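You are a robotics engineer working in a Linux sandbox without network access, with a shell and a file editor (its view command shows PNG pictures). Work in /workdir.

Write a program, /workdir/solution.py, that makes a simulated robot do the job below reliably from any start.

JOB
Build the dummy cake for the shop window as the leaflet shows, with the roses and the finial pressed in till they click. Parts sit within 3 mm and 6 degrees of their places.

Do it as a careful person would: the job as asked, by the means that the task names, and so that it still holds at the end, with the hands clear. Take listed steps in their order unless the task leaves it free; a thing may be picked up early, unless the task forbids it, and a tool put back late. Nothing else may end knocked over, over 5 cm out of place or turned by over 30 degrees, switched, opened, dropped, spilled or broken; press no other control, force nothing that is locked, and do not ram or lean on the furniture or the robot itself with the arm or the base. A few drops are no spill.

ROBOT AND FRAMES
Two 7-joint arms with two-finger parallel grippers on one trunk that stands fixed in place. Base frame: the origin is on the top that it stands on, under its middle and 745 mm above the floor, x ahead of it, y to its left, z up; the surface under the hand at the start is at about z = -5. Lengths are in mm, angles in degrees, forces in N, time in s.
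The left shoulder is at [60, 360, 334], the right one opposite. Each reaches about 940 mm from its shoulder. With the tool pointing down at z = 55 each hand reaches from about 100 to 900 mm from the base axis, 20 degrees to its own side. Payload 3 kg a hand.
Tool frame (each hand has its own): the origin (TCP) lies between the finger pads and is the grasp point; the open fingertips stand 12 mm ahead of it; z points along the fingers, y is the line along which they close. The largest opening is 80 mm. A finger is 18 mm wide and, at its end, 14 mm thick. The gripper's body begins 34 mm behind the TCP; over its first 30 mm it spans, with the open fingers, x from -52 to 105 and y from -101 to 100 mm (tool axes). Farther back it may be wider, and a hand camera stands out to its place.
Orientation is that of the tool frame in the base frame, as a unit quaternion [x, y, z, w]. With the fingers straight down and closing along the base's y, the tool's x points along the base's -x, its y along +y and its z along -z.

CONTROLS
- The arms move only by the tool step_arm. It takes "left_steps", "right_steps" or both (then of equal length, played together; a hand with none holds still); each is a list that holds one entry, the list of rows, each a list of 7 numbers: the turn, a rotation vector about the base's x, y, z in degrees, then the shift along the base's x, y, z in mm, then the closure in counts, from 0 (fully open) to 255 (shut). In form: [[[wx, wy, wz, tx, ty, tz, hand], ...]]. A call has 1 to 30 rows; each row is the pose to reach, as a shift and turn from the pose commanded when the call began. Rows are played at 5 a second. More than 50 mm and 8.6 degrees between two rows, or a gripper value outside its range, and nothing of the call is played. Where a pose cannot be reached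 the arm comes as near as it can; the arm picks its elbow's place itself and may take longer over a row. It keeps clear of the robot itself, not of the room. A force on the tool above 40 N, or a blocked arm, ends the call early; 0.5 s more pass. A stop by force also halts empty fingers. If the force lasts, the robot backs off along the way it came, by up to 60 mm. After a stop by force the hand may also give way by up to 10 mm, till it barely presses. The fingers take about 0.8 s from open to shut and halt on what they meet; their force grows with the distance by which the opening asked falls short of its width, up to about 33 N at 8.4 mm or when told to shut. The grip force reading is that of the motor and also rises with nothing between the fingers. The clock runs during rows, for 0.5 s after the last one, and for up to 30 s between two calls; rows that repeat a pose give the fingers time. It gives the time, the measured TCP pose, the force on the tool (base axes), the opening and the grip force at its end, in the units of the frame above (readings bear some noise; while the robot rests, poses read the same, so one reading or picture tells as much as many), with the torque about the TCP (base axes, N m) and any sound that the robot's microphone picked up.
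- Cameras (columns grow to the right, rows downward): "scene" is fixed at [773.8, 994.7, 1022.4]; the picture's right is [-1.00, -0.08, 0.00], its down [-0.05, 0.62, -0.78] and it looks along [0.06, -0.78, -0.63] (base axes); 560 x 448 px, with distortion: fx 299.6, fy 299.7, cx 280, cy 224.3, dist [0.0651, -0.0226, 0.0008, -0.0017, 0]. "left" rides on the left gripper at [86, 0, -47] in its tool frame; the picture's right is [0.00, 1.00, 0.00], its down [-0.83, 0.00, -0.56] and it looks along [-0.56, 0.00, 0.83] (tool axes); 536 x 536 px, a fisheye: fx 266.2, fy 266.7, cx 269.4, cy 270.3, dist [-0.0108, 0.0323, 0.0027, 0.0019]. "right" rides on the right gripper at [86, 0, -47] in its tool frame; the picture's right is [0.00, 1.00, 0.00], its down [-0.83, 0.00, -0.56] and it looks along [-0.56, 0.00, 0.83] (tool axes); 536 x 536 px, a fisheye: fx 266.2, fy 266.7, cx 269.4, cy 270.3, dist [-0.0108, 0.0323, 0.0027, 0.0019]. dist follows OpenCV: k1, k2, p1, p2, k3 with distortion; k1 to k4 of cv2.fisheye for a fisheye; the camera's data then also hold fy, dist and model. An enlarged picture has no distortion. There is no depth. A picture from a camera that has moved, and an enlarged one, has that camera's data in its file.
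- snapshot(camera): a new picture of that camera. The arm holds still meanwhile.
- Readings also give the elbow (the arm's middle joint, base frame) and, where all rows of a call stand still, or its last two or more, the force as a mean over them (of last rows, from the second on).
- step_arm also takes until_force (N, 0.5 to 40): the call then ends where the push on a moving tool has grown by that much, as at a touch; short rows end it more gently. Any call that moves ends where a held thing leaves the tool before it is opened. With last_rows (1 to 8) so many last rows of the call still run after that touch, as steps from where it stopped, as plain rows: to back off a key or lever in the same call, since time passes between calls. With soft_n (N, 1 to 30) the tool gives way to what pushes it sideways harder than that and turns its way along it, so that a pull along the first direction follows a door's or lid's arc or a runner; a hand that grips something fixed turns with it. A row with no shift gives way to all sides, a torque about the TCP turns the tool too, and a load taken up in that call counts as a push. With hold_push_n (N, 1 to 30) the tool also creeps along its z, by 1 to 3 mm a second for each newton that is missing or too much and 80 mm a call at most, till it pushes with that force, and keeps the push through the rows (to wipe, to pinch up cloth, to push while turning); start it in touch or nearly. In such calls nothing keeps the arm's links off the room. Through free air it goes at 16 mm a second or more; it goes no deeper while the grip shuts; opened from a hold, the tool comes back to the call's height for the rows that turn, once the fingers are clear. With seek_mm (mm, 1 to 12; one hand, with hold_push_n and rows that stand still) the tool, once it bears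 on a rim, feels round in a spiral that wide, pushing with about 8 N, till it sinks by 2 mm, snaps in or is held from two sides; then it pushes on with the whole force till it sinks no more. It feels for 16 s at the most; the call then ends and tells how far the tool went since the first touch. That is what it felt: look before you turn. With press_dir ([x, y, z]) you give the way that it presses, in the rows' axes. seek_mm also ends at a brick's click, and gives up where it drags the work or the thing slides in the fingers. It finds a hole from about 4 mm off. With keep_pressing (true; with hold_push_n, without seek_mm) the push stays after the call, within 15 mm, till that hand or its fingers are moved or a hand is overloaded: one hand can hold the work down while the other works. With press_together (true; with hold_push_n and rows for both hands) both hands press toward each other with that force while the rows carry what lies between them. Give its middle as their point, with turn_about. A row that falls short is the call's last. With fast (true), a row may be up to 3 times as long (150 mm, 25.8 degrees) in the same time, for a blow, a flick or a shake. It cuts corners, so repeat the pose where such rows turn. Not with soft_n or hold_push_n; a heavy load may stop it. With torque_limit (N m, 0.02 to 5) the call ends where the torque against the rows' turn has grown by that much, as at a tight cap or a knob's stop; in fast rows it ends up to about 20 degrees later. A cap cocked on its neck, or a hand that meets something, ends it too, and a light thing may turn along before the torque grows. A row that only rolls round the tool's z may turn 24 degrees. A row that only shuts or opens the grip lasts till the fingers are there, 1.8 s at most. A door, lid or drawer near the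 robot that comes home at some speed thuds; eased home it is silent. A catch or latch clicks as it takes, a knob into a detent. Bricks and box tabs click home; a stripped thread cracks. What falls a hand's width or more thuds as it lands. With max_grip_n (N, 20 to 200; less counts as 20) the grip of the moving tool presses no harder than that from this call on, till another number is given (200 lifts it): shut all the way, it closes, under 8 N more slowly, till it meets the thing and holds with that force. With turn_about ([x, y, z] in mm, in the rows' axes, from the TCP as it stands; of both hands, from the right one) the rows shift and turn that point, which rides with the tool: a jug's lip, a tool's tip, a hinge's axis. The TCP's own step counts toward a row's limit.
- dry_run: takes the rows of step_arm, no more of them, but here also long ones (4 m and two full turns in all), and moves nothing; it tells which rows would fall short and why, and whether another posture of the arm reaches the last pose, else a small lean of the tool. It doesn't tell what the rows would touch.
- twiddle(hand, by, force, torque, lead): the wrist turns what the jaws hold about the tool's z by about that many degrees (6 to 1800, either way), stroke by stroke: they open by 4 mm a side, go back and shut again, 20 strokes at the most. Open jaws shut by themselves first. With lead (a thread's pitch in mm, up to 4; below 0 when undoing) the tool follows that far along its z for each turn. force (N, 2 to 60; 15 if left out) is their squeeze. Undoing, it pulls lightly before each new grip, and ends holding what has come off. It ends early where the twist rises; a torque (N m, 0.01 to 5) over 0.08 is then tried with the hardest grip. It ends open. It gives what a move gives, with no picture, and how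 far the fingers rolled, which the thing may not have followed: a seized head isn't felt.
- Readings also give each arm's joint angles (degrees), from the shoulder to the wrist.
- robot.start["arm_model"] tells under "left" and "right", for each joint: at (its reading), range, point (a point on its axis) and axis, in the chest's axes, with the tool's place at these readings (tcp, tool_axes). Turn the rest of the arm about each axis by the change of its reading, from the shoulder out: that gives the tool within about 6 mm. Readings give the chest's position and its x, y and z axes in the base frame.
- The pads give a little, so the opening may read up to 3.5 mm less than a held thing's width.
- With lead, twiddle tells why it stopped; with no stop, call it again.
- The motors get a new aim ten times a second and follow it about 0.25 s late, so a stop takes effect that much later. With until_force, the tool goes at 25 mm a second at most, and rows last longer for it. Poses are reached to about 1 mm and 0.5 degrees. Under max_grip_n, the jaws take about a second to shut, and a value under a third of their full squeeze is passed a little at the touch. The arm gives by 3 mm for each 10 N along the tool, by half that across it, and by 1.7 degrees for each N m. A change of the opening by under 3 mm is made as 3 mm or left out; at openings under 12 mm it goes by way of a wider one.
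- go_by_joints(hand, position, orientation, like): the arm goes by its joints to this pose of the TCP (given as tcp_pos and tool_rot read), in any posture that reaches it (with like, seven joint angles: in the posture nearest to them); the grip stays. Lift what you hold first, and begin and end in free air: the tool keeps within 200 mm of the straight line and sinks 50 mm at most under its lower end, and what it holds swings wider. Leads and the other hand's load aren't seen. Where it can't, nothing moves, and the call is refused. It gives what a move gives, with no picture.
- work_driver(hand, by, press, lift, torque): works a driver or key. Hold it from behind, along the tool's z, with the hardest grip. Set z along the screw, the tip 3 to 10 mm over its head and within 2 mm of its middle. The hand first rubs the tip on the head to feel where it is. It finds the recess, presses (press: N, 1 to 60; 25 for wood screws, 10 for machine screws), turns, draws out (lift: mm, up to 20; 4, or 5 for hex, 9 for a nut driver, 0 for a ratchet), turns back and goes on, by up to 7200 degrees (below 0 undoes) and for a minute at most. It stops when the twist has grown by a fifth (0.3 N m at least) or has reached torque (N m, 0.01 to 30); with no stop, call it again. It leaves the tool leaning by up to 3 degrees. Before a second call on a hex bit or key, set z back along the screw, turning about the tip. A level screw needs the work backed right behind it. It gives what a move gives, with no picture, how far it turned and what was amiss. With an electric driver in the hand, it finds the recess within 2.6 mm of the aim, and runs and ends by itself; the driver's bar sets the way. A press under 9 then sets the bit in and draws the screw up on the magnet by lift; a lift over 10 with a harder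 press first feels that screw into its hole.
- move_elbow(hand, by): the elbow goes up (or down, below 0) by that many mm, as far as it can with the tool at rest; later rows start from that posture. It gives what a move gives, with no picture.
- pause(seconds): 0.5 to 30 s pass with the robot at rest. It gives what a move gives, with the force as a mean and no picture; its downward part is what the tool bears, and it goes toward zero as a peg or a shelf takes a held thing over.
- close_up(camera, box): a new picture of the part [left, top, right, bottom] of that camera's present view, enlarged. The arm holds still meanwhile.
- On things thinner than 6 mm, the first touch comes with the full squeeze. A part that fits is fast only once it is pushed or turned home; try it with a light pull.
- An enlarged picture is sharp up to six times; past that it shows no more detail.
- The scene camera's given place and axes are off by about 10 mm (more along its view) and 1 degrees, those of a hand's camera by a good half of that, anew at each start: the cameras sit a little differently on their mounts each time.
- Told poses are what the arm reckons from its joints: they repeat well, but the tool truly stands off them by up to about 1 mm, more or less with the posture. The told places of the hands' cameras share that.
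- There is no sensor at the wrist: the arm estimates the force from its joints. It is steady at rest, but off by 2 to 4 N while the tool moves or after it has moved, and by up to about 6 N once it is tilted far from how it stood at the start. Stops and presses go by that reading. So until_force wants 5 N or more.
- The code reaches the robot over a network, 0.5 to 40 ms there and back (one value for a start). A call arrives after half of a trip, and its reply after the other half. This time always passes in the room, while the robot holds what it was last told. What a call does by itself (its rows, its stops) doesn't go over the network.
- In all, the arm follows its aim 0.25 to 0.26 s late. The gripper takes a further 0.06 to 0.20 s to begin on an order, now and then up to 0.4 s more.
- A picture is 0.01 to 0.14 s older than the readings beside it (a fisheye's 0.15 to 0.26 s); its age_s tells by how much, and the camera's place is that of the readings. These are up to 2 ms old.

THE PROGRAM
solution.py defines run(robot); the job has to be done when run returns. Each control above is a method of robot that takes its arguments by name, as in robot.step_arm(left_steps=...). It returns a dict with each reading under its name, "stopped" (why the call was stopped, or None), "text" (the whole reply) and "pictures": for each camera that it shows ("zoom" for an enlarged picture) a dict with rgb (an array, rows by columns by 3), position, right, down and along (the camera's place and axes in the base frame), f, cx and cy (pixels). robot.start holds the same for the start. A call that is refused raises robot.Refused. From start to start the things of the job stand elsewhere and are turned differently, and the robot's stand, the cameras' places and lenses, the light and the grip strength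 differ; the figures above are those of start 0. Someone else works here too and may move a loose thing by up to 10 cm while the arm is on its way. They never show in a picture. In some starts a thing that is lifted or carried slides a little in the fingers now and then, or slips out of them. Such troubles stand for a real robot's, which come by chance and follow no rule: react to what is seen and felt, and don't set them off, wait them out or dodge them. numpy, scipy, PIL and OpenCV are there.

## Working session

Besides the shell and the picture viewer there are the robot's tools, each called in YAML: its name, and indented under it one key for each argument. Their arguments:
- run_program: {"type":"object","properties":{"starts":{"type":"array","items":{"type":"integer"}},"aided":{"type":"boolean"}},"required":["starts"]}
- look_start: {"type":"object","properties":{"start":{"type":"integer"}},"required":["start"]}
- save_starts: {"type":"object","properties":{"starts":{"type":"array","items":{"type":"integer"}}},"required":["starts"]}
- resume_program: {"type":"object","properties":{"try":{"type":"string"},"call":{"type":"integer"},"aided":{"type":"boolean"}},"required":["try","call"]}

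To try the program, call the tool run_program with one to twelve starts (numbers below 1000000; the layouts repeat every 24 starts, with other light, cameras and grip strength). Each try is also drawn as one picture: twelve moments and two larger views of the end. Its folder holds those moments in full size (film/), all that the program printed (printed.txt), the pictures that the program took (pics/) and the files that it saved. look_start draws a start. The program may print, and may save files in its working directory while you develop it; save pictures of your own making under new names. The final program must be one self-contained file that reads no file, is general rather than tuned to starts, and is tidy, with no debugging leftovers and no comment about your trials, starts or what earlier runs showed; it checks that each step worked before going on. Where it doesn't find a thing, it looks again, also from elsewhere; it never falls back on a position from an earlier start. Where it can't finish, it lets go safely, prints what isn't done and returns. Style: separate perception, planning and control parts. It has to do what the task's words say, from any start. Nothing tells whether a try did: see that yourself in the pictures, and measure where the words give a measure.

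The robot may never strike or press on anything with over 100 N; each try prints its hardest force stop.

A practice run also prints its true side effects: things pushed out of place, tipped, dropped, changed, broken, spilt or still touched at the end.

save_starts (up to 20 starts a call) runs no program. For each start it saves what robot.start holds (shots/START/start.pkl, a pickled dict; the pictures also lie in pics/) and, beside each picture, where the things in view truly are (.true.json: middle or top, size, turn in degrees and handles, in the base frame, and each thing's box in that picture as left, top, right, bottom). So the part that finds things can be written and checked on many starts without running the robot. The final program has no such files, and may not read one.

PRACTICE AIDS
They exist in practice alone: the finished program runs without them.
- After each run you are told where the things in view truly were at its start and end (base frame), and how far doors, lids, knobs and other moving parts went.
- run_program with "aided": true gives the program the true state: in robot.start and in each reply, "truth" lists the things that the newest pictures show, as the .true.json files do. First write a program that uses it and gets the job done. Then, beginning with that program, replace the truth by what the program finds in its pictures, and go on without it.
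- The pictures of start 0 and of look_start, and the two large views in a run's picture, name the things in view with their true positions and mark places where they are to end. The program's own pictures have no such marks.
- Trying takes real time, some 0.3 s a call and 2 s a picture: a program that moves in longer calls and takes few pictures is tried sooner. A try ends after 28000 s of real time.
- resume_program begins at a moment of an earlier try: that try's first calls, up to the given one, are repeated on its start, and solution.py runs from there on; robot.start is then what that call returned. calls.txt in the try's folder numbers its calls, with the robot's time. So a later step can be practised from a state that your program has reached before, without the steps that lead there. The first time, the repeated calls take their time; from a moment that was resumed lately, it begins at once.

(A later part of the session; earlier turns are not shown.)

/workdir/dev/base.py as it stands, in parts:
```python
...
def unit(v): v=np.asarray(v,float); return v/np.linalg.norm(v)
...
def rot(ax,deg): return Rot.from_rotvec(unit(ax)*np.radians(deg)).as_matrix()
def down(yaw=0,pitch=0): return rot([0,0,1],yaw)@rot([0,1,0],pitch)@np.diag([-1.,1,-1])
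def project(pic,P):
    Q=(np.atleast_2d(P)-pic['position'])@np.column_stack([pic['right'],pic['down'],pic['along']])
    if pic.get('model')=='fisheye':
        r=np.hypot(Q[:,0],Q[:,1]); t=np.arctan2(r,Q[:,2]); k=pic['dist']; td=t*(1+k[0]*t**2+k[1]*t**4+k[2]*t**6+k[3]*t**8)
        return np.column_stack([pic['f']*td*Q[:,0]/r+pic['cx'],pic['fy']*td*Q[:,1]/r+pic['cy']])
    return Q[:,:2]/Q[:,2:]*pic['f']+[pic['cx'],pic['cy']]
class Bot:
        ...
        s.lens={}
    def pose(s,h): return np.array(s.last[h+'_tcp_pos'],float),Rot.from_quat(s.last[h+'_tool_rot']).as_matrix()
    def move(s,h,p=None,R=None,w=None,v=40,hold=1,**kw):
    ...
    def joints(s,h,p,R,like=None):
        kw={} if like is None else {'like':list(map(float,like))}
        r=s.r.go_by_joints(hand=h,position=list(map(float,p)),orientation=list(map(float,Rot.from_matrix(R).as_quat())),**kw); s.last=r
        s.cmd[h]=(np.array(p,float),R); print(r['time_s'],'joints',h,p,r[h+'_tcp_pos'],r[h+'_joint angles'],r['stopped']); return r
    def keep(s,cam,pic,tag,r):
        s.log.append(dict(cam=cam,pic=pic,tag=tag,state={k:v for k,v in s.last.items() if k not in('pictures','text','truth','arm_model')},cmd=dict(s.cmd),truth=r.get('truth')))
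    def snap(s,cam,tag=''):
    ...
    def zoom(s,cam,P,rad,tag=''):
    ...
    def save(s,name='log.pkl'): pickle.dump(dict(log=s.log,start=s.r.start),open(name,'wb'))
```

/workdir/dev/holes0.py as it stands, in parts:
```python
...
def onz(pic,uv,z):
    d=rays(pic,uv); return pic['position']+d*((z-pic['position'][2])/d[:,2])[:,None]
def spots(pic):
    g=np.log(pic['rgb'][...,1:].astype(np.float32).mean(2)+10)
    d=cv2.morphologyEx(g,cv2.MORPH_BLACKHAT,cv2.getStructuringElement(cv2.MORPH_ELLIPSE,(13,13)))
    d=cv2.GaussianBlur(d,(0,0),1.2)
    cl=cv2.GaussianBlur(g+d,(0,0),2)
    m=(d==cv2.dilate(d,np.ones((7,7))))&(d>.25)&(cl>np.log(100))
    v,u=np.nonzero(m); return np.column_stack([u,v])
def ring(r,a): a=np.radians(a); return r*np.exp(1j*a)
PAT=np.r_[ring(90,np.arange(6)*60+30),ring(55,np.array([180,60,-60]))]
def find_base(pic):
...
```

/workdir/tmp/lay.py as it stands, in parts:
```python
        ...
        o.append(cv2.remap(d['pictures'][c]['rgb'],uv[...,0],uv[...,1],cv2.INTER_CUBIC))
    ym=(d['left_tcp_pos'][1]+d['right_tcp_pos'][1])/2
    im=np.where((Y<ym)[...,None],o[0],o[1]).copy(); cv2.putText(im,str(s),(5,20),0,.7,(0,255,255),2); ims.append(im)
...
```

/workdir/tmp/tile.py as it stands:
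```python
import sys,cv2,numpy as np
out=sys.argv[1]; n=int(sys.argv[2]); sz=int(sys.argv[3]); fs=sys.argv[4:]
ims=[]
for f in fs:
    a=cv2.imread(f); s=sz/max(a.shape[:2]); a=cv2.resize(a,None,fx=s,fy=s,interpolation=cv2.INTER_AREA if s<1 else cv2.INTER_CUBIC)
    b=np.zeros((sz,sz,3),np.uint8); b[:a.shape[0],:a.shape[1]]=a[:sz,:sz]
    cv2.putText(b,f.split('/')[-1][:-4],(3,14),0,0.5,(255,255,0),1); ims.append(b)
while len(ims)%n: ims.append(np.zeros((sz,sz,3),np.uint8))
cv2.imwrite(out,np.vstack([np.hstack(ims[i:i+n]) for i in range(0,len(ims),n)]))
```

run_program:
  starts: [0,1,19]
  aided: true

```text
start 0: the program ran to its end; ended at 71 s after 59 calls; force stops 0; side effects: none; picture: runs/007_start0/film.png
truly, at the start (base frame, mm): middle cake tier middle [554.0, -198.0, 48.0], turned 113.0 degrees; top cake tier middle [718.0, -365.0, 42.0], turned -43.0 degrees; cake pillar middle [737.0, 259.0, 29.0], turned 84.0 degrees; cake pillar middle [490.0, 253.0, 45.0], turned 93.0 degrees; cake pillar middle [379.0, 445.0, 5.0], turned 72.0 degrees; cake pillar middle [725.0, 158.0, 17.0], turned -77.0 degrees; cake pillar middle [502.0, 468.0, 5.0], turned 109.0 degrees; cake pillar middle [749.0, 386.0, 5.0], turned 20.0 degrees; pink sugar rose middle [704.0, 249.0, 20.0], turned -44.0 degrees; pink sugar rose middle [774.0, 401.0, 4.0], turned 108.0 degrees; pink sugar rose middle [652.0, 262.0, 28.0], turned 3.0 degrees; pink sugar rose middle [445.0, 236.0, 20.0], turned -163.0 degrees; pink sugar rose middle [704.0, 362.0, 18.0], turned -162.0 degrees; pink sugar rose middle [569.0, 494.0, 6.0], turned -120.0 degrees; yellow sugar rose middle [706.0, 313.0, 20.0], turned -43.0 degrees; yellow sugar rose middle [369.0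, 307.0, 6.0], turned 5.0 degrees
truly, at the end (base frame, mm): middle cake tier middle [554.0, -198.0, 48.0], turned 113.0 degrees; top cake tier middle [718.0, -365.0, 42.0], turned -43.0 degrees; cake pillar middle [737.0, 259.0, 29.0], turned 84.0 degrees; cake pillar middle [490.0, 253.0, 45.0], turned 93.0 degrees; cake pillar middle [379.0, 445.0, 5.0], turned 72.0 degrees; cake pillar middle [725.0, 158.0, 17.0], turned -77.0 degrees; cake pillar middle [502.0, 468.0, 5.0], turned 109.0 degrees; cake pillar middle [749.0, 386.0, 5.0], turned 20.0 degrees; pink sugar rose middle [704.0, 249.0, 20.0], turned -44.0 degrees; pink sugar rose middle [774.0, 401.0, 4.0], turned 108.0 degrees; pink sugar rose middle [652.0, 262.0, 28.0], turned 3.0 degrees; pink sugar rose middle [445.0, 236.0, 20.0], turned -163.0 degrees; pink sugar rose middle [704.0, 362.0, 18.0], turned -162.0 degrees; pink sugar rose middle [569.0, 494.0, 6.0], turned -120.0 degrees; yellow sugar rose middle [706.0, 313.0, 20.0], turned -43.0 degrees; yellow sugar rose middle [369.0, 307.0, 6.0], turned 5.0 degrees

start 1: the program ran to its end; ended at 72 s after 59 calls; force stops 0; side effects: none; picture: runs/007_start1/film.png
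truly, at the start (base frame, mm): middle cake tier middle [506.0, -303.0, 46.0], turned 109.0 degrees; top cake tier middle [679.0, -424.0, 41.0], turned -104.0 degrees; cake pillar middle [684.0, 89.0, 11.0], turned -88.0 degrees; cake pillar middle [671.0, 276.0, 29.0], turned 77.0 degrees; cake pillar middle [687.0, 39.0, 29.0], turned -87.0 degrees; cake pillar middle [640.0, 134.0, 19.0], turned -148.0 degrees; cake pillar middle [431.0, 274.0, 44.0], turned 92.0 degrees; cake pillar middle [329.0, 186.0, 6.0], turned 153.0 degrees; pink sugar rose middle [399.0, 132.0, 20.0], turned -44.0 degrees; pink sugar rose middle [630.0, 354.0, 7.0], turned -102.0 degrees; pink sugar rose middle [669.0, 137.0, 10.0], turned -19.0 degrees; pink sugar rose middle [551.0, 344.0, 7.0], turned -153.0 degrees; pink sugar rose middle [667.0, -172.0, 20.0], turned 157.0 degrees; pink sugar rose middle [638.0, 184.0, 20.0], turned -51.0 degrees; yellow sugar rose middle [352.0, 309.0, 12.0], turned 176.0 degrees; yellow sugar rose middle [382.0, 248.0, 20.0], turned -86.0 degrees
truly, at the end (base frame, mm): middle cake tier middle [506.0, -303.0, 46.0], turned 109.0 degrees; top cake tier middle [679.0, -424.0, 41.0], turned -104.0 degrees; cake pillar middle [684.0, 89.0, 11.0], turned -88.0 degrees; cake pillar middle [671.0, 276.0, 29.0], turned 77.0 degrees; cake pillar middle [687.0, 39.0, 29.0], turned -87.0 degrees; cake pillar middle [640.0, 134.0, 19.0], turned -148.0 degrees; cake pillar middle [431.0, 274.0, 44.0], turned 92.0 degrees; cake pillar middle [329.0, 186.0, 6.0], turned 153.0 degrees; pink sugar rose middle [399.0, 132.0, 20.0], turned -44.0 degrees; pink sugar rose middle [630.0, 354.0, 7.0], turned -102.0 degrees; pink sugar rose middle [669.0, 137.0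, 10.0], turned -19.0 degrees; pink sugar rose middle [551.0, 344.0, 7.0], turned -153.0 degrees; pink sugar rose middle [667.0, -172.0, 20.0], turned 157.0 degrees; pink sugar rose middle [638.0, 184.0, 20.0], turned -51.0 degrees; yellow sugar rose middle [352.0, 309.0, 12.0], turned 176.0 degrees; yellow sugar rose middle [382.0, 248.0, 20.0], turned -86.0 degrees

start 19: the program ran to its end; ended at 70 s after 59 calls; force stops 0; side effects: none; picture: runs/007_start19/film.png
truly, at the start (base frame, mm): middle cake tier middle [536.0, -403.0, 50.0], turned 104.0 degrees; top cake tier middle [666.0, -511.0, 45.0], turned 69.0 degrees; cake pillar middle [452.0, 1.0, 7.0], turned -7.0 degrees; cake pillar middle [462.0, 51.0, 11.0], turned 100.0 degrees; cake pillar middle [752.0, 256.0, 11.0], turned -22.0 degrees; cake pillar middle [508.0, 300.0, 7.0], turned 180.0 degrees; cake pillar middle [745.0, -22.0, 21.0], turned -173.0 degrees; cake pillar middle [602.0, 296.0, 7.0], turned 73.0 degrees; pink sugar rose middle [761.0, -71.0, 23.0], turned -93.0 degrees; pink sugar rose middle [465.0, 104.0, 13.0], turned -120.0 degrees; pink sugar rose middle [679.0, 290.0, 8.0], turned -87.0 degrees; pink sugar rose middle [455.0, 183.0, 8.0], turned -138.0 degrees; pink sugar rose middle [617.0, 0.0, 30.0], turned -6.0 degrees; pink sugar rose middle [627.0, 103.0, 30.0], turned -6.0 degrees; yellow sugar rose middle [774.0, 15.0, 22.0], turned -169.0 degrees; yellow sugar rose middle [758.0, 105.0, 22.0], turned 145.0 degrees
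truly, at the end (base frame, mm): middle cake tier middle [536.0, -403.0, 50.0], turned 104.0 degrees; top cake tier middle [666.0, -511.0, 45.0], turned 69.0 degrees; cake pillar middle [452.0, 1.0, 7.0], turned -7.0 degrees; cake pillar middle [462.0, 51.0, 11.0], turned 100.0 degrees; cake pillar middle [752.0, 256.0, 11.0], turned -22.0 degrees; cake pillar middle [508.0, 300.0, 7.0], turned 180.0 degrees; cake pillar middle [745.0, -22.0, 21.0], turned -173.0 degrees; cake pillar middle [602.0, 296.0, 7.0], turned 73.0 degrees; pink sugar rose middle [761.0, -71.0, 23.0], turned -93.0 degrees; pink sugar rose middle [465.0, 104.0, 13.0], turned -120.0 degrees; pink sugar rose middle [679.0, 290.0, 8.0], turned -87.0 degrees; pink sugar rose middle [455.0, 183.0, 8.0], turned -138.0 degrees; pink sugar rose middle [617.0, 0.0, 30.0], turned -6.0 degrees; pink sugar rose middle [627.0, 103.0, 30.0], turned -6.0 degrees; yellow sugar rose middle [774.0, 15.0, 22.0], turned -169.0 degrees; yellow sugar rose middle [758.0, 105.0, 22.0], turned 145.0 degrees
```

```bash
cd /workdir; grep -v "None \[\]" runs/007*/out.txt | cut -c1-300; python3 tmp/tile.py tmp/a.png 7 256 runs/007_start0/pics/*zoom.png
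```

```text
runs/007_start0/out.txt:7.310754912524263 (577.7113314237934+40.88406484402222j) (1.0534322222449966+0.057941888570624225j)
runs/007_start1/out.txt:8.808051900958812 (521.301942667011-73.08300559595205j) (0.9532427879783657+0.03784940487729089j)
runs/007_start19/out.txt:5.547544585800023 (605.2956241018621-177.42481328305857j) (1.0661059481858046-0.09777441432068325j)
runs/007_start19/out.txt:43.1 left -> [ 661.7 -177.4  334. ] [638.4, -62.0, 349.3] F [0.3, 0.6, 1.3] w 79.9 0.0 None ['left hand out of reach, approached as far as the arm can: row 6 (row 6: the arm is stretched; short by 10.0 mm and 0.0 degrees)'] 1.9s
runs/007_start19/out.txt:57.4 left -> [ 643.4 -173.   279. ] [630.1, -163.7, 277.4] F [1.2, 0.6, -0.7] w 79.9 0.1 None ['left hand out of reach, approached as far as the arm can: row 14 (row 14: the arm is stretched; short by 9.0 mm and 7.0 degrees)'] 2.6s
```

View /workdir/tmp/a.png

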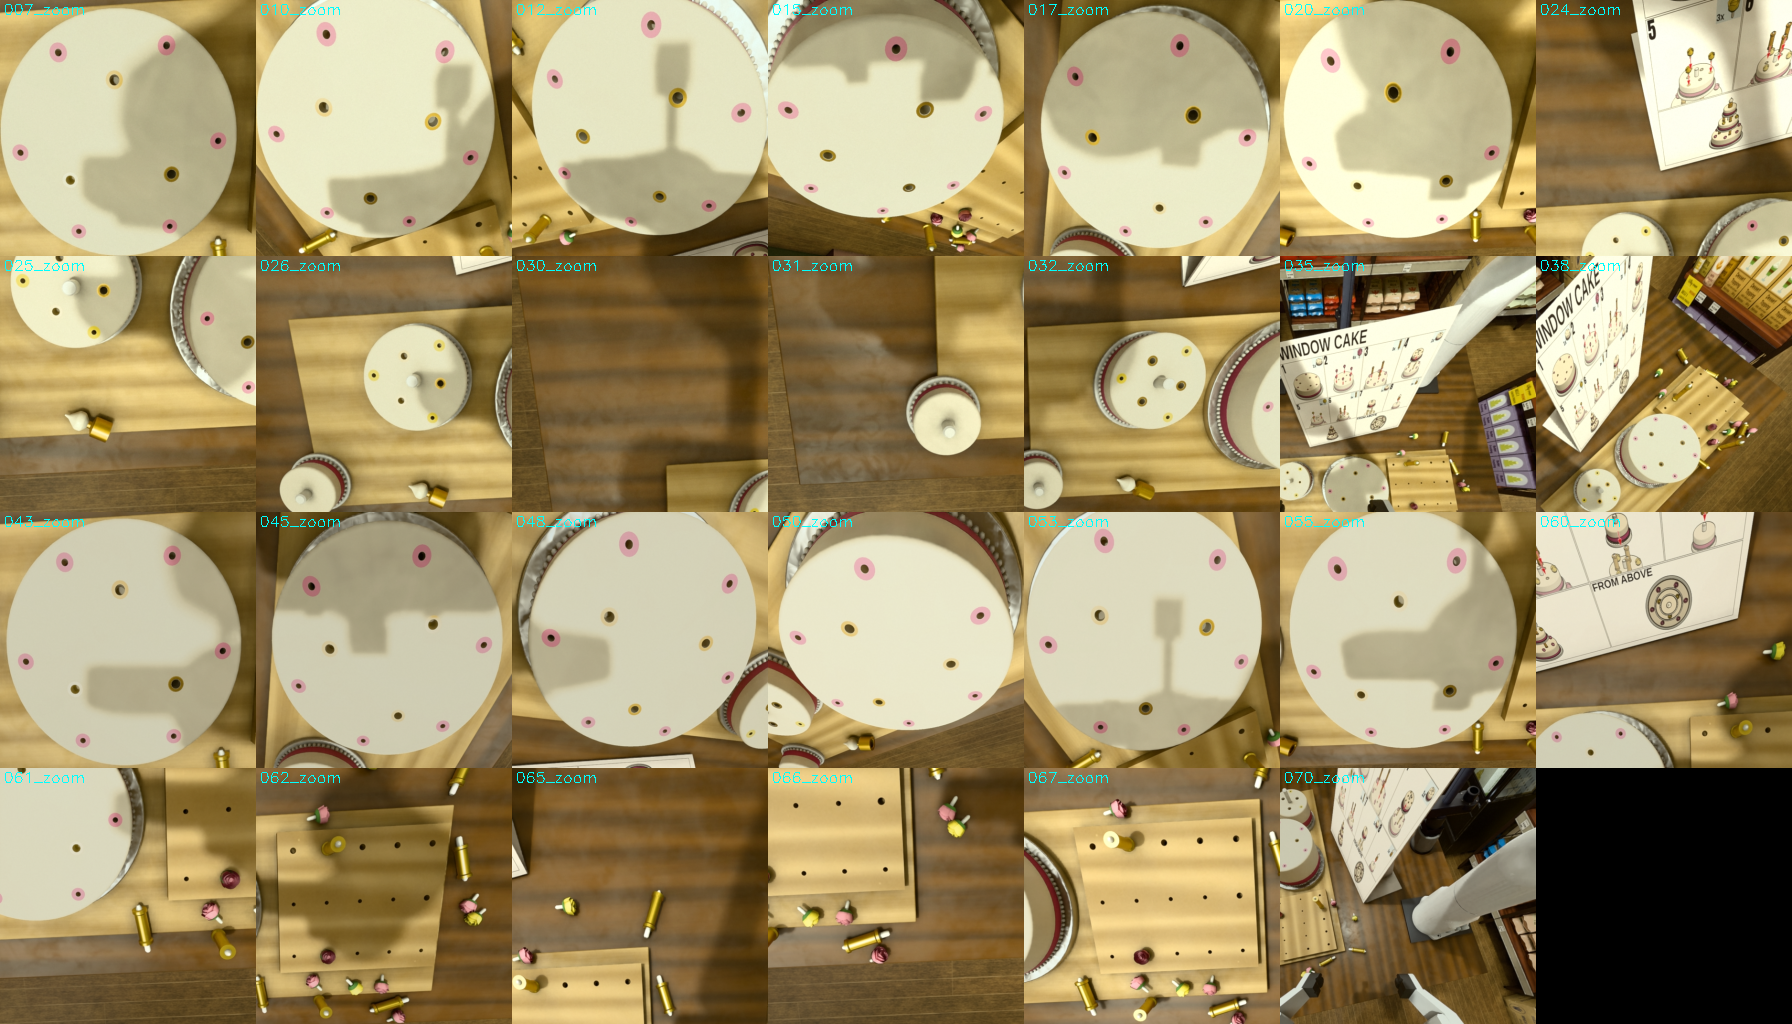

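```bash
cd /workdir; cat > tmp/ba.py <<'E'
import sys,glob,pickle
exec(open('/workdir/dev/base.py').read()); exec(open('/workdir/dev/holes0.py').read())
from scipy.optimize import least_squares
np.set_printoptions(precision=2,suppress=True,linewidth=200)
def samp(pic,P):
    uv=project(pic,P.reshape(-1,3)).astype(np.float32).reshape(*P.shape[:2],2)
    return cv2.remap(pic['rgb'].astype(np.float32),uv[...,0],uv[...,1],cv2.INTER_LINEAR,borderMode=cv2.BORDER_REPLICATE)
A=np.linspace(0,2*np.pi,48,endpoint=False); D=np.column_stack([np.cos(A),np.sin(A),0*A])
def circ(pic,c,r,span=1.8):
    c=np.array(c,float)
    for sp in(span,span*.6,span*.5):
        t=r+np.arange(-sp-.5,sp+.51,.1)
        I=cv2.GaussianBlur(samp(pic,c+D[:,None]*t[None,:,None]),(9,1),2)
        g=np.linalg.norm(I[:,2:]-I[:,:-2],axis=2); g=g[:,4:-4]; tt=t[5:-5]
        k=np.clip(g.argmax(1),1,len(tt)-2); i=np.arange(48)
        e=tt[k]+.05*np.clip((g[i,k-1]-g[i,k+1])/(g[i,k-1]-2*g[i,k]+g[i,k+1]-1e-9),-1,1)
        M=np.column_stack([D[:,:2],np.ones(48)]); w=np.ones(48)
        for _ in range(8):
            x=np.linalg.lstsq(M*w[:,None],e*w,rcond=None)[0]; res=e-M@x; w=1/np.sqrt(1+(res/.15)**2)
        c[:2]+=x[:2]; r=x[2]
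    return c,r,np.median(abs(res))
def corr(pic,m):
    Rc=np.column_stack([pic['right'],pic['down'],pic['along']]); q=dict(pic)
    q['position']=pic['position']+Rc@m[:3]; Rc=Rc@Rot.from_rotvec(np.radians(m[3:6])).as_matrix()
    q['right'],q['down'],q['along']=Rc.T
    if len(m)>6: q['f']=pic['f']*(1+m[6]/100)
    return q
def calib(L,h,freef=False,verbose=True):
    V=[l['pic'] for l in L if l['tag']=='cal' and l['cam']==h]
    e,c,s=find_base(L[0]['pic']); Z=c+s*PAT
    P0=np.column_stack([Z.real,Z.imag,np.full(9,72)])
    obs=[];rr=[]
    for pic in V:
        small=dict(pic); small['rgb']=cv2.resize(pic['rgb'],None,fx=1/3,fy=1/3,interpolation=cv2.INTER_AREA); small['f']/=3; small['cx']=(pic['cx']-1)/3; small['cy']=(pic['cy']-1)/3
        e,c,s=find_base(small); Z=c+s*PAT; S=onz(small,spots(small),72)
        o=[]
        for j,z in enumerate(Z):
            p=S[np.hypot(S[:,0]-z.real,S[:,1]-z.imag).argmin()]
            p,r,q=circ(pic,p,7 if j<6 else 4); o.append(project(pic,p)[0]); rr.append([r/abs(s),q,circ(pic,p,2.7 if j<6 else 7,1)[1]/abs(s)])
        obs.append(o)
    obs=np.array(obs); n=7 if freef else 6
    def res(x):
        P=x[n:].reshape(9,3)
        return np.concatenate([((project(corr(p,x[:n]),P)-o)/p['f']*250).ravel() for p,o in zip(V,obs)])
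    s=least_squares(res,np.r_[np.zeros(n),P0.ravel()],loss='soft_l1',f_scale=.3)
    P=s.x[n:].reshape(9,3); c=P[:6].mean(0)
    if verbose:
        print(h,'mount',s.x[:n],'rms',np.sqrt((s.fun.reshape(len(V),-1)**2).mean(1)),'c',c)
        if not freef: print('   r',np.linalg.norm((P-c)[:,:2],axis=1),'z',P[:,2]-c[2],'a',np.degrees(np.arctan2(*(P-c)[:,1::-1].T))); rr=np.array(rr).reshape(-1,9,3); print('   ',np.median(rr[:,:6],(0,1)),np.median(rr[:,6:],(0,1)))
    return s.x[:n],P
if __name__=='__main__':
  for f in sorted(glob.glob('/workdir/runs/007*/log.pkl')):
    L=pickle.load(open(f,'rb'))['log']; print(f)
    for h in('right','left'):
        calib(L,h); calib(L,h,True)
E
python3 tmp/ba.py
```

```text
/workdir/runs/007_start0/log.pkl
right mount [ 3.78 -1.09  8.62 -0.17 -0.2   0.24] rms [0.12 0.19 0.32 0.24 0.21 0.12] c [580.04  35.    84.24]
   r [90.23 90.17 90.15 90.18 90.19 90.22 54.92 55.32 54.95] z [-0.22  0.11  0.33  0.23 -0.08 -0.36 -0.11 -2.18 -0.81] a [  33.1    93.09  153.09 -146.94  -86.96  -26.92 -176.91   62.44  -57.01]
    [7.24 0.03 2.68] [4.18 0.04 7.16]
right mount [ 3.79 -1.11  8.72 -0.15 -0.21  0.25  0.2 ] rms [0.12 0.19 0.32 0.24 0.21 0.12] c [580.04  35.01  84.2 ]
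left mount [ 0.2   2.89  7.41  0.14 -0.4  -0.25] rms [0.08 0.1  0.07 0.22 0.09 0.07] c [579.74  34.98  83.7 ]
   r [90.07 90.06 90.07 90.05 90.06 90.11 54.83 54.8  54.83] z [-0.08  0.09  0.21  0.09 -0.09 -0.22 -0.25 -0.3  -0.33] a [  32.94   92.96  152.94 -147.07  -87.07  -27.06 -177.05   62.95  -57.05]
    [7.25 0.03 2.69] [4.15 0.04 7.27]
left mount [ 0.2   2.88  7.46  0.15 -0.39 -0.26  0.1 ] rms [0.08 0.1  0.07 0.23 0.09 0.07] c [579.74  34.99  83.68]
/workdir/runs/007_start1/log.pkl
right mount [-4.03 -4.38 -8.77 -0.34  0.04 -0.32] rms [0.09 0.3  0.11 0.38 0.12 0.11] c [517.27 -77.42  80.62]
   r [85.1  85.1  85.12 85.09 85.09 85.13 51.89 51.77 51.86] z [ 0.19  0.07 -0.15 -0.2  -0.08  0.16 -0.95 -0.34 -0.72] a [  32.39   92.41  152.4  -147.62  -87.6   -27.61 -177.61   62.48  -57.62]
    [7.24 0.04 2.72] [4.21 0.04 7.2 ]
right mount [-4.   -4.37 -8.65 -0.29  0.03 -0.31  0.33] rms [0.09 0.3  0.1  0.38 0.13 0.1 ] c [517.27 -77.4   80.56]
left mount [ 1.61 -0.98  3.46  0.57 -0.87  0.95] rms [0.07 0.21 0.29 0.19 0.18 0.06] c [517.24 -78.34  80.68]
   r [85.11 85.13 85.12 85.17 85.25 85.15 51.81 51.83 51.82] z [ 0.06  0.29  0.27 -0.11 -0.34 -0.17 -0.19 -0.12 -0.4 ] a [  31.48   91.43  151.4  -148.57  -88.55  -28.54 -178.62   61.49  -58.54]
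    [7.26 0.03 2.77] [4.23 0.04 7.26]
left mount [ 1.62 -0.97  3.29  0.52 -0.88  0.96 -0.32] rms [0.07 0.22 0.28 0.19 0.19 0.06] c [517.22 -78.36  80.74]
/workdir/runs/007_start19/log.pkl
right mount [ 3.02 -3.23  2.5  -0.02 -0.14  0.12] rms [0.11 0.51 0.17 0.55 0.11 0.11] c [ 599.28 -173.52   87.85]
   r [91.41 91.42 91.42 91.39 91.38 91.37 55.67 55.62 55.8 ] z [-0.04 -0.13 -0.09  0.04  0.12  0.1  -0.81 -0.86 -0.7 ] a [  24.43   84.44  144.46 -155.53  -95.55  -35.57  174.53   54.34  -65.58]
    [7.27 0.03 2.78] [4.25 0.05 7.25]
right mount [ 3.01 -3.2   2.37 -0.05 -0.14  0.11 -0.16] rms [0.11 0.51 0.17 0.55 0.11 0.1 ] c [ 599.27 -173.51   87.9 ]
left mount [ 0.75 -3.19 -6.1   0.27 -0.97 -0.01] rms [0.13 0.19 0.29 0.21 0.47 0.17] c [ 599.1  -173.19   88.13]
   r [92.09 92.   92.04 92.05 92.09 92.09 56.07 55.96 56.08] z [-0.35 -0.22  0.06  0.46  0.27 -0.21 -0.07 -0.75 -0.26] a [  24.14   84.16  144.15 -155.91  -95.87  -35.84  174.13   54.04  -65.84]
    [7.26 0.04 2.75] [4.23 0.04 7.25]
left mount [ 0.29 -3.33 -5.35  0.22 -0.85 -0.05 -0.56] rms [0.09 0.14 0.26 0.19 0.51 0.17] c [ 599.15 -173.23   88.05]
```

```bash
cd /workdir; cat > tmp/ba2.py <<'E'
exec(open('/workdir/tmp/ba.py').read().split("if __name__")[0])
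def fk(m,q,chest=np.array([0,0,334.])):
    R=np.eye(3); t=chest.copy(); pts=[];axs=[]
    for p,a,d in zip(np.array(m['point']),np.array(m['axis']),np.array(q)-m['at']):
        pts.append(R@p+t); axs.append(R@unit(a)); Q=rot(a,d); t=t+R@(p-Q@p); R=R@Q
    return R@m['tcp']+t,R@np.array(m['tool_axes']).T,np.array(pts),np.array(axs)
def corr2(l,m,dq):
    pic=corr(l['pic'],m); w=np.radians(dq)[:,None]*l['ax']
    pic['position']=pic['position']+np.cross(w,pic['position']-l['pt']).sum(0); Q=Rot.from_rotvec(w.sum(0)).as_matrix()
    for k in('right','down','along'): pic[k]=Q@pic[k]
    return pic
def pat(x):
    Z=x[0]+1j*x[1]+x[4]*np.exp(1j*np.radians(x[3]))*np.r_[ring(90,np.arange(6)*60+30),ring(54.8,np.array([180,60,-60]))]
    return np.column_stack([Z.real,Z.imag,np.full(9,x[2])])
if __name__=='__main__':
  for f in sorted(glob.glob('/workdir/runs/007*/log.pkl')):
    DD=pickle.load(open(f,'rb')); L=DD['log']; print(f)
    M={}
    for h in('right','left'): M[h],P=calib(L,h,verbose=False)
    c=P[:6].mean(0); x0=[*c,np.degrees(np.arctan2(*(P[0]-c)[1::-1]))-30,np.linalg.norm(P[0]-c)/90]
    O=[];E=[]
    for l in L:
        h=l['cam']; p,R,l['pt'],l['ax']=fk(DD['start']['arm_model'][h],l['state'][h+'_joint angles'])
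        E.append([np.linalg.norm(p-l['state'][h+'_tcp_pos']),np.degrees((Rot.from_matrix(R)*Rot.from_quat(l['state'][h+'_tool_rot']).inv()).magnitude())])
        if l['tag']=='wide': continue
        pic=corr(l['pic'],M[h]); js=[];uv=[]
        for j,p in enumerate(pat(x0)[:6]):
            u=project(pic,p)[0]
            if u.min()>20 and u.max()<515:
                p,r,q=circ(pic,p,7.2*x0[4],2.5)
                if q<.15 and abs(r-7.2*x0[4])<.5: js.append(j); uv.append(project(pic,p)[0])
        if js: O.append((l,js,np.array(uv)))
    print('fk err',np.max(E,0))
    for sig in(1e-4,.1):
        def res(x):
            P=pat(x[:5]); out=[]
            for l,js,uv in O:
                y=x[5:18] if l['cam']=='right' else x[18:]
                pic=corr2(l,y[:6],y[6:]); d=(P[js]-pic['position'])@pic['along']
                out.append(((project(pic,P[js])-uv)/pic['f']*d[:,None]).ravel())
            return np.concatenate(out+[x[11:18]/sig*.1,x[24:]/sig*.1])
        s=least_squares(res,np.r_[x0,M['right'],np.zeros(7),M['left'],np.zeros(7)],loss='soft_l1',f_scale=.5,x_scale='jac')
        print(sig,len(O),'rms',np.sqrt((s.fun[:-14]**2).mean()).round(3),s.x[:4],s.x[4].round(4),'\n',s.x[5:18],'\n',s.x[18:])
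    for l in L:
        y=s.x[5:18] if l['cam']=='right' else s.x[18:]
        l['cor']=corr2(l,y[:6],y[6:])
    pickle.dump(dict(L=L,x=s.x,start=DD['start']),open(f.replace('log','cal'),'wb'))
E
python3 tmp/ba2.py
```

```text
/workdir/runs/007_start0/log.pkl
fk err [1.03 0.23]
0.0001 19 rms 0.16 [579.86  35.02  84.09   3.03] 1.0034 
 [ 3.67 -1.23  8.3  -0.21 -0.19  0.3   0.    0.    0.    0.    0.    0.   -0.  ] 
 [-0.22  3.4   6.52  0.15 -0.27 -0.3  -0.   -0.   -0.   -0.   -0.   -0.   -0.  ]
0.1 19 rms 0.116 [580.35  34.86  85.12   3.02] 1.0042 
 [ 3.81 -0.83  7.77 -0.2  -0.22  0.25  0.04 -0.03 -0.06 -0.04  0.02  0.04 -0.  ] 
 [-0.02  3.74  6.03  0.19 -0.31 -0.31  0.09 -0.05 -0.07 -0.07 -0.02  0.02  0.02]
/workdir/runs/007_start1/log.pkl
fk err [0.99 0.2 ]
0.0001 15 rms 0.281 [517.37 -77.83  81.8    2.05] 0.945 
 [-4.2  -2.77 -9.43 -0.14 -0.07 -0.   -0.    0.   -0.    0.   -0.    0.    0.  ] 
 [ 1.48 -0.14  2.82  0.63 -0.62  0.42 -0.    0.   -0.    0.   -0.    0.    0.  ]
0.1 15 rms 0.118 [517.31 -78.12  80.95   2.04] 0.945 
 [-4.46 -3.01 -9.39 -0.18  0.03 -0.02  0.11  0.09 -0.19 -0.01  0.01  0.   -0.  ] 
 [ 1.19 -2.    3.27  0.34 -0.65  0.5  -0.12  0.08  0.08 -0.11  0.04  0.12  0.02]
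/workdir/runs/007_start19/log.pkl
fk err [1.2  0.22]
0.0001 16 rms 0.226 [ 599.2  -173.37   87.79   -5.82] 1.0206 
 [ 3.26 -2.99  1.4  -0.03 -0.24  0.36  0.    0.    0.    0.    0.    0.    0.  ] 
 [ 0.71 -3.59 -5.43  0.23 -0.97 -0.02  0.   -0.    0.   -0.    0.   -0.   -0.  ]
0.1 16 rms 0.147 [ 599.54 -173.17   87.79   -5.77] 1.021 
 [ 3.22 -2.5   1.08  0.02 -0.24  0.31  0.04  0.07 -0.03 -0.04  0.02 -0.03  0.  ] 
 [ 0.03 -3.89 -5.08  0.27 -0.83  0.09 -0.15 -0.11  0.09  0.16  0.06 -0.13 -0.  ]
```

```bash
cd /workdir; cat > tmp/ortho.py <<'E'
exec(open('/workdir/tmp/ba2.py').read().split("\nif __name__")[0])
def load(n):
    D=pickle.load(open(f'/workdir/runs/007_start{n}/cal.pkl','rb')); x=D['x']
    D['W']=lambda P:(np.asarray(P,float)*x[4])@rot([0,0,1],x[3]).T+x[:3]
    D['Wi']=lambda P:(np.asarray(P,float)-x[:3])@rot([0,0,1],x[3])/x[4]
    return D
if __name__=='__main__':
  out=[]
  for n in(0,1,19):
    D=load(n)
    X,Y=np.meshgrid(np.arange(-300,260,1.),np.arange(-620,640,1.),indexing='ij')
    row=[]
    P=D['W'](np.stack([X,Y,X*0-75],-1))
    acc=np.zeros((*X.shape,3)); best=np.full(X.shape,1e9)
    for l in D['L']:
        if l['tag'] in('survey','side','wide'):
            pic=l['cor']; uv=project(pic,P.reshape(-1,3)).reshape(*X.shape,2)
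            ok=(uv>0).all(2)&(uv[...,0]<pic['rgb'].shape[1]-1)&(uv[...,1]<(340 if l['tag']=='wide' else pic['rgb'].shape[0]-1))
            d=np.linalg.norm((P-pic['position'])[...,:2],axis=2)+(1000 if l['tag']=='wide' else 0)
            m=ok&(d<best); acc[m]=samp(pic,P)[m]; best[m]=d[m]
    im=acc.astype(np.uint8)
    for y in range(-600,640,50):
        for x in range(-300,260,50): cv2.circle(im,(y+620,x+300),1,(0,255,255),-1)
        cv2.putText(im,str(y),(y+605,552),0,.35,(0,255,255))
    for x in range(-250,260,50): cv2.putText(im,str(x),(0,x+300),0,.35,(0,255,255))
    out.append(im)
  cv2.imwrite('/workdir/tmp/a.png',np.vstack(out)[...,::-1])
E
python3 tmp/ortho.py
```

```text
(no output)
```

View /workdir/tmp/a.png

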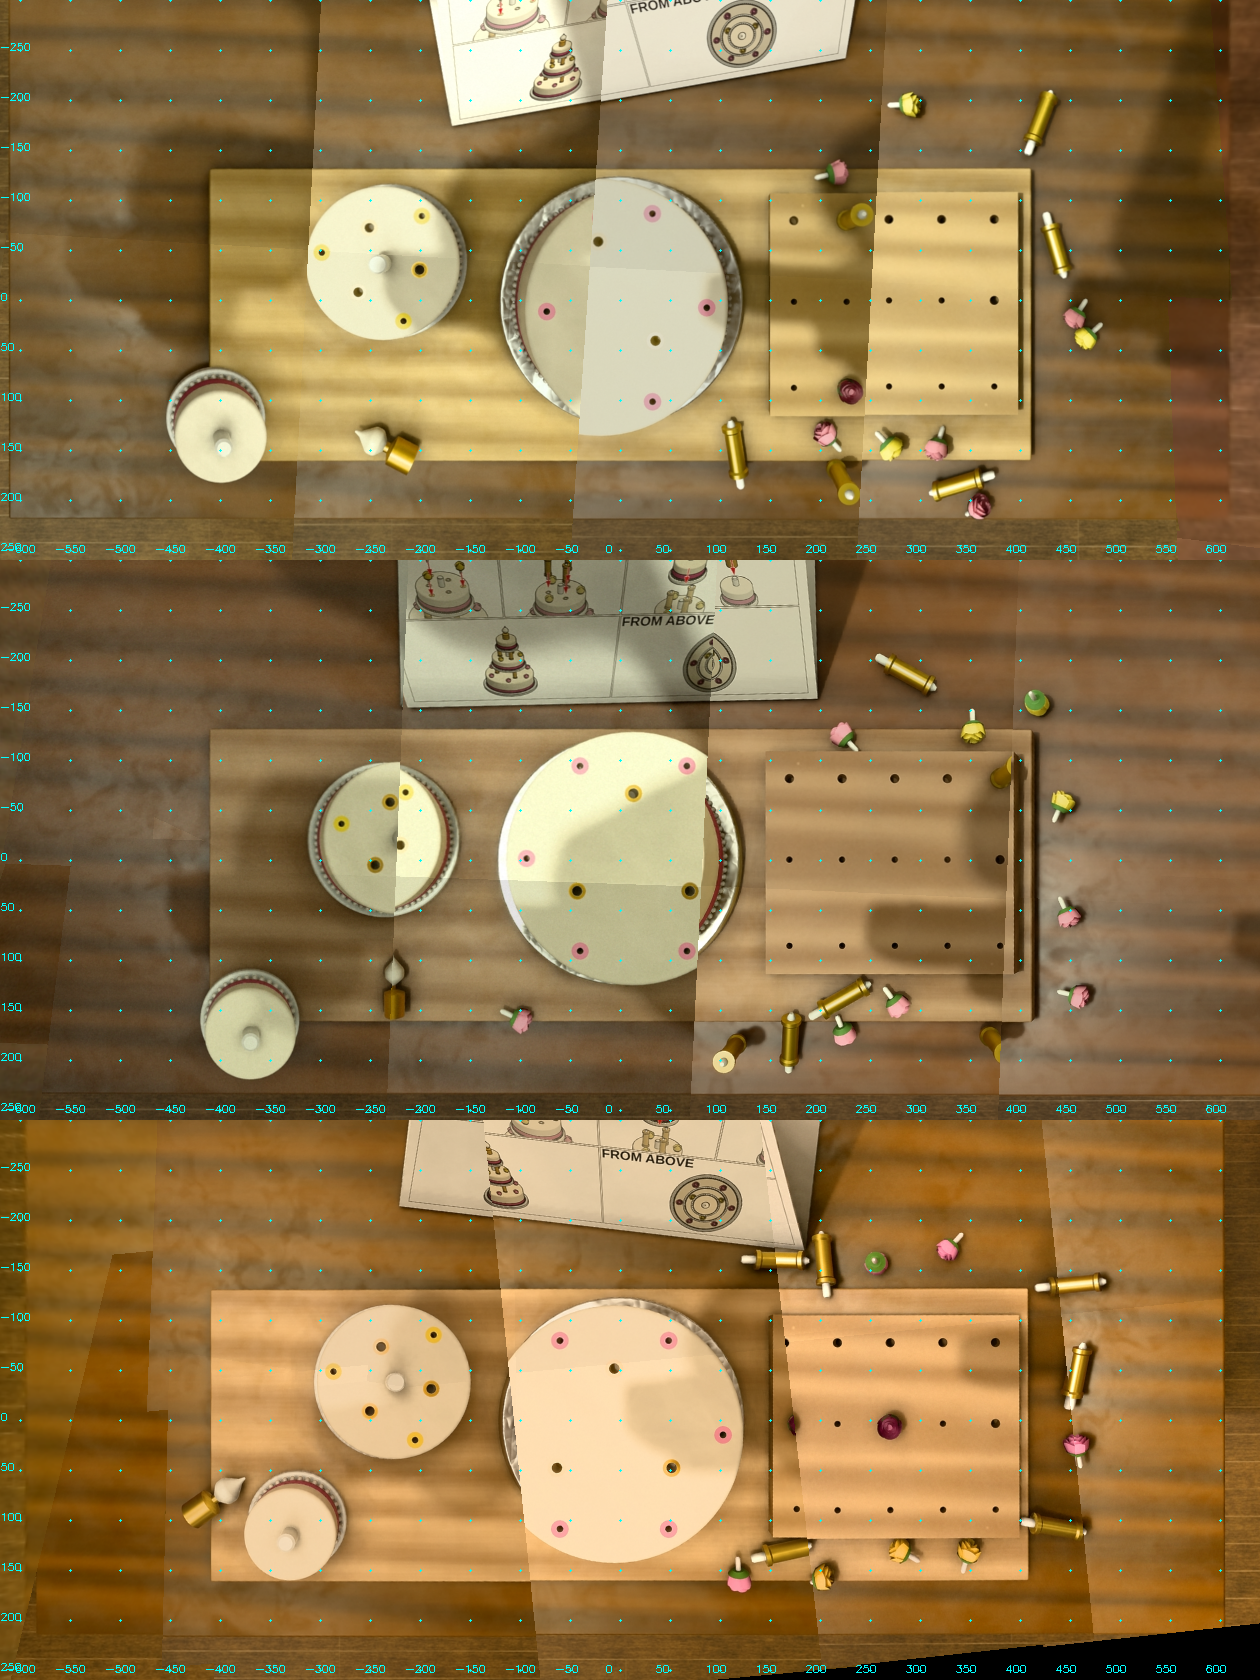

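```bash
cd /workdir
cat > dev/e4.py <<'E'
CAMZ=unit([-.562,0,.827])
def aim(P,R,dist,ray=CAMZ): return np.array(P)-R@(np.array([86,0,-47])+ray*dist)
def run(robot):
    b=Bot(robot)
    b.move('right',[550,-400,300],down(0,0))
    for h,P,rad,yaw in(('left',[630,354,7],22,0),('left',[329,186,6],42,0),('left',[352,309,12],22,0),('right',[645,-287,22],42,0)):
        if P[0]==329: yaw=-90
        for pitch in(34,5):
            R=down(yaw,pitch) if P[0]!=329 else rot([1,0,0],0)@down(90,pitch+10)
            b.move(h,aim(P,R,230),R,hold=3)
            b.zoom(h,P,rad,'part')
    b.move('left',[630,354,150],down(90),w=40)
    b.move('left',[630,361,40],hold=3); b.zoom('left',[630,361,20],35,'pre')
    b.move('left',[630,361,11],v=10)
    b.move('left',w=0,hold=4)
    b.move('left',[630,361,60],v=10,hold=3); b.zoom('left',[630,355,58],25,'held')
    b.move('left',[630,361,15],v=10)
    b.move('left',[630,361,5],v=2,until_force=5)
    b.move('left',w=30,hold=4)
    R=down(90,60)
    b.move('left',[630,361,13],R,hold=3); b.zoom('left',[630,355,8],25,'held')
    b.move('left',w=0,hold=4)
    b.move('left',[630,361,80],v=10,hold=3); b.zoom('left',[630,355,76],25,'held')
    b.move('left',[550,420,80],down(90,85))
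    b.move('left',[550,420,0],v=4,until_force=6)
    b.move('left',[550,420,80],down(90,75))
    b.move('left',[550,420,0],v=4,until_force=6)
    b.move('left',[550,420,80],down(90,60))
    b.save()
E
cat dev/base.py dev/holes0.py dev/e4.py > solution.py; python3 -c "
exec(open('/workdir/dev/base.py').read()); print(down(90,60).round(2))"
```

```text
[[-0.   -1.   -0.  ]
 [-0.5   0.   -0.87]
 [ 0.87  0.   -0.5 ]]
```

run_program:
  starts: [1]
  aided: true

```text
start 1: the program ran to its end; ended at 55 s after 37 calls; force stops 0; side effects: dummy rose1 is still touched; picture: runs/008_start1/film.png
truly, at the start (base frame, mm): middle cake tier middle [506.0, -303.0, 46.0], turned 109.0 degrees; top cake tier middle [679.0, -424.0, 41.0], turned -104.0 degrees; cake pillar middle [684.0, 89.0, 11.0], turned -88.0 degrees; cake pillar middle [671.0, 276.0, 29.0], turned 77.0 degrees; cake pillar middle [687.0, 39.0, 29.0], turned -87.0 degrees; cake pillar middle [640.0, 134.0, 19.0], turned -148.0 degrees; cake pillar middle [431.0, 274.0, 44.0], turned 92.0 degrees; cake pillar middle [329.0, 186.0, 6.0], turned 153.0 degrees; pink sugar rose middle [399.0, 132.0, 20.0], turned -44.0 degrees; pink sugar rose middle [630.0, 354.0, 7.0], turned -102.0 degrees; pink sugar rose middle [669.0, 137.0, 10.0], turned -19.0 degrees; pink sugar rose middle [551.0, 344.0, 7.0], turned -153.0 degrees; pink sugar rose middle [667.0, -172.0, 20.0], turned 157.0 degrees; pink sugar rose middle [638.0, 184.0, 20.0], turned -51.0 degrees; yellow sugar rose middle [352.0, 309.0, 12.0], turned 176.0 degrees; yellow sugar rose middle [382.0, 248.0, 20.0], turned -86.0 degrees
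truly, at the end (base frame, mm): middle cake tier middle [506.0, -303.0, 46.0], turned 109.0 degrees; top cake tier middle [679.0, -424.0, 41.0], turned -104.0 degrees; cake pillar middle [684.0, 89.0, 11.0], turned -88.0 degrees; cake pillar middle [671.0, 276.0, 29.0], turned 77.0 degrees; cake pillar middle [687.0, 39.0, 29.0], turned -87.0 degrees; cake pillar middle [640.0, 134.0, 19.0], turned -148.0 degrees; cake pillar middle [431.0, 274.0, 44.0], turned 92.0 degrees; cake pillar middle [329.0, 186.0, 6.0], turned 153.0 degrees; pink sugar rose middle [399.0, 132.0, 20.0], turned -44.0 degrees; pink sugar rose middle [549.0, 411.0, 69.0], turned -4.0 degrees; pink sugar rose middle [669.0, 137.0, 10.0], turned -19.0 degrees; pink sugar rose middle [551.0, 344.0, 7.0], turned -153.0 degrees; pink sugar rose middle [667.0, -172.0, 20.0], turned 157.0 degrees; pink sugar rose middle [638.0, 184.0, 20.0], turned -51.0 degrees; yellow sugar rose middle [352.0, 309.0, 12.0], turned 176.0 degrees; yellow sugar rose middle [382.0, 248.0, 20.0], turned -86.0 degrees
w 80.0 0.2 None [] 1.5s
25.8 left -> [630. 354. 150.] [629.9, 354.0, 149.6] F [-2.3, 1.0, 2.2] w 40.0 0.0 None [] 2.3s
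27.5 left -> [630. 361.  40.] [629.7, 360.8, 39.8] F [0.1, 1.7, 1.5] w 40.0 0.0 None [] 1.6s
28.9 left -> [630. 361.  11.] [629.4, 361.0, 10.6] F [-1.1, 1.8, 2.3] w 40.0 0.1 None [] 1.0s
30.8 left -> [630. 361.  11.] [629.4, 361.0, 10.5] F [-1.2, 1.7, 2.3] w 20.6 39.9 None [] 1.7s
32.9 left -> [630. 361.  60.] [630.2, 361.4, 59.6] F [-1.7, 0.5, -0.4] w 20.6 39.3 None [] 2.5s
34.7 left -> [630. 361.  15.] [629.8, 360.8, 14.7] F [0.7, 1.8, 1.4] w 20.6 40.3 None [] 1.8s
36.1 left -> [630. 361.   5.] [629.8, 361.0, 10.5] F [-1.2, 0.6, 2.8] w 20.6 40.1 stopped in row 5 (left hand): the force on the tool changed by as much as was asked; the commanded pose now lies on the row's line, as far along as the tool got ["stopped in row 5 (left hand): the force on the tool changed by as much as was asked; the commanded pose now lies on the row's line, as far along as the tool got"] 1.5s
37.8 left -> [629.8 361.   10.5] [629.8, 361.0, 10.4] F [-0.9, 0.8, 2.1] w 30.7 0.2 None [] 1.7s
40.6 left -> [630. 361.  13.] [631.4, 361.7, 17.6] F [-2.2, 2.2, 11.9] w 30.7 0.1 None [] 2.1s
42.5 left -> [630. 361.  13.] [631.4, 361.8, 17.6] F [-1.4, 2.7, 9.7] w 20.3 40.0 None [] 2.0s
45.1 left -> [630. 361.  80.] [630.1, 361.5, 80.0] F [-0.6, 2.1, 0.0] w 20.3 40.7 None [] 2.7s
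46.6 left -> [550. 420.  80.] [549.9, 420.0, 80.0] F [0.7, 0.9, 1.8] w 20.3 40.1 None [] 1.5s
49.3 left -> [550. 420.   0.] [549.8, 419.7, 44.4] F [-1.7, 2.1, 2.6] w 20.3 40.3 stopped in row 11 (left hand): the force on the tool changed by as much as was asked; the commanded pose now lies on the row's line, as far along as the tool got ["stopped in row 11 (left hand): the force on the tool changed by as much as was asked; the commanded pose now lies on the row's line, as far along as the tool got"] 2.5s
50.4 left -> [550. 420.  80.] [550.2, 420.3, 80.2] F [-1.3, 2.5, 1.4] w 20.3 40.0 None [] 1.3s
53.6 left -> [550. 420.   0.] [550.6, 420.0, 35.4] F [-0.9, 2.5, 2.3] w 20.3 39.9 stopped in row 13 (left hand): the force on the tool changed by as much as was asked; the commanded pose now lies on the row's line, as far along as the tool got ["stopped in row 13 (left hand): the force on the tool changed by as much as was asked; the commanded pose now lies on the row's line, as far along as the tool got"] 2.9s
54.7 left -> [550. 420.  80.] [550.2, 420.6, 79.8] F [-0.8, 1.3, 0.5] w 20.3 40.2 None [] 1.1s
```

```bash
cd /workdir; python3 tmp/tile.py tmp/a.png 4 450 runs/008_start1/pics/*zoom.png
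```

```text
(no output)
```

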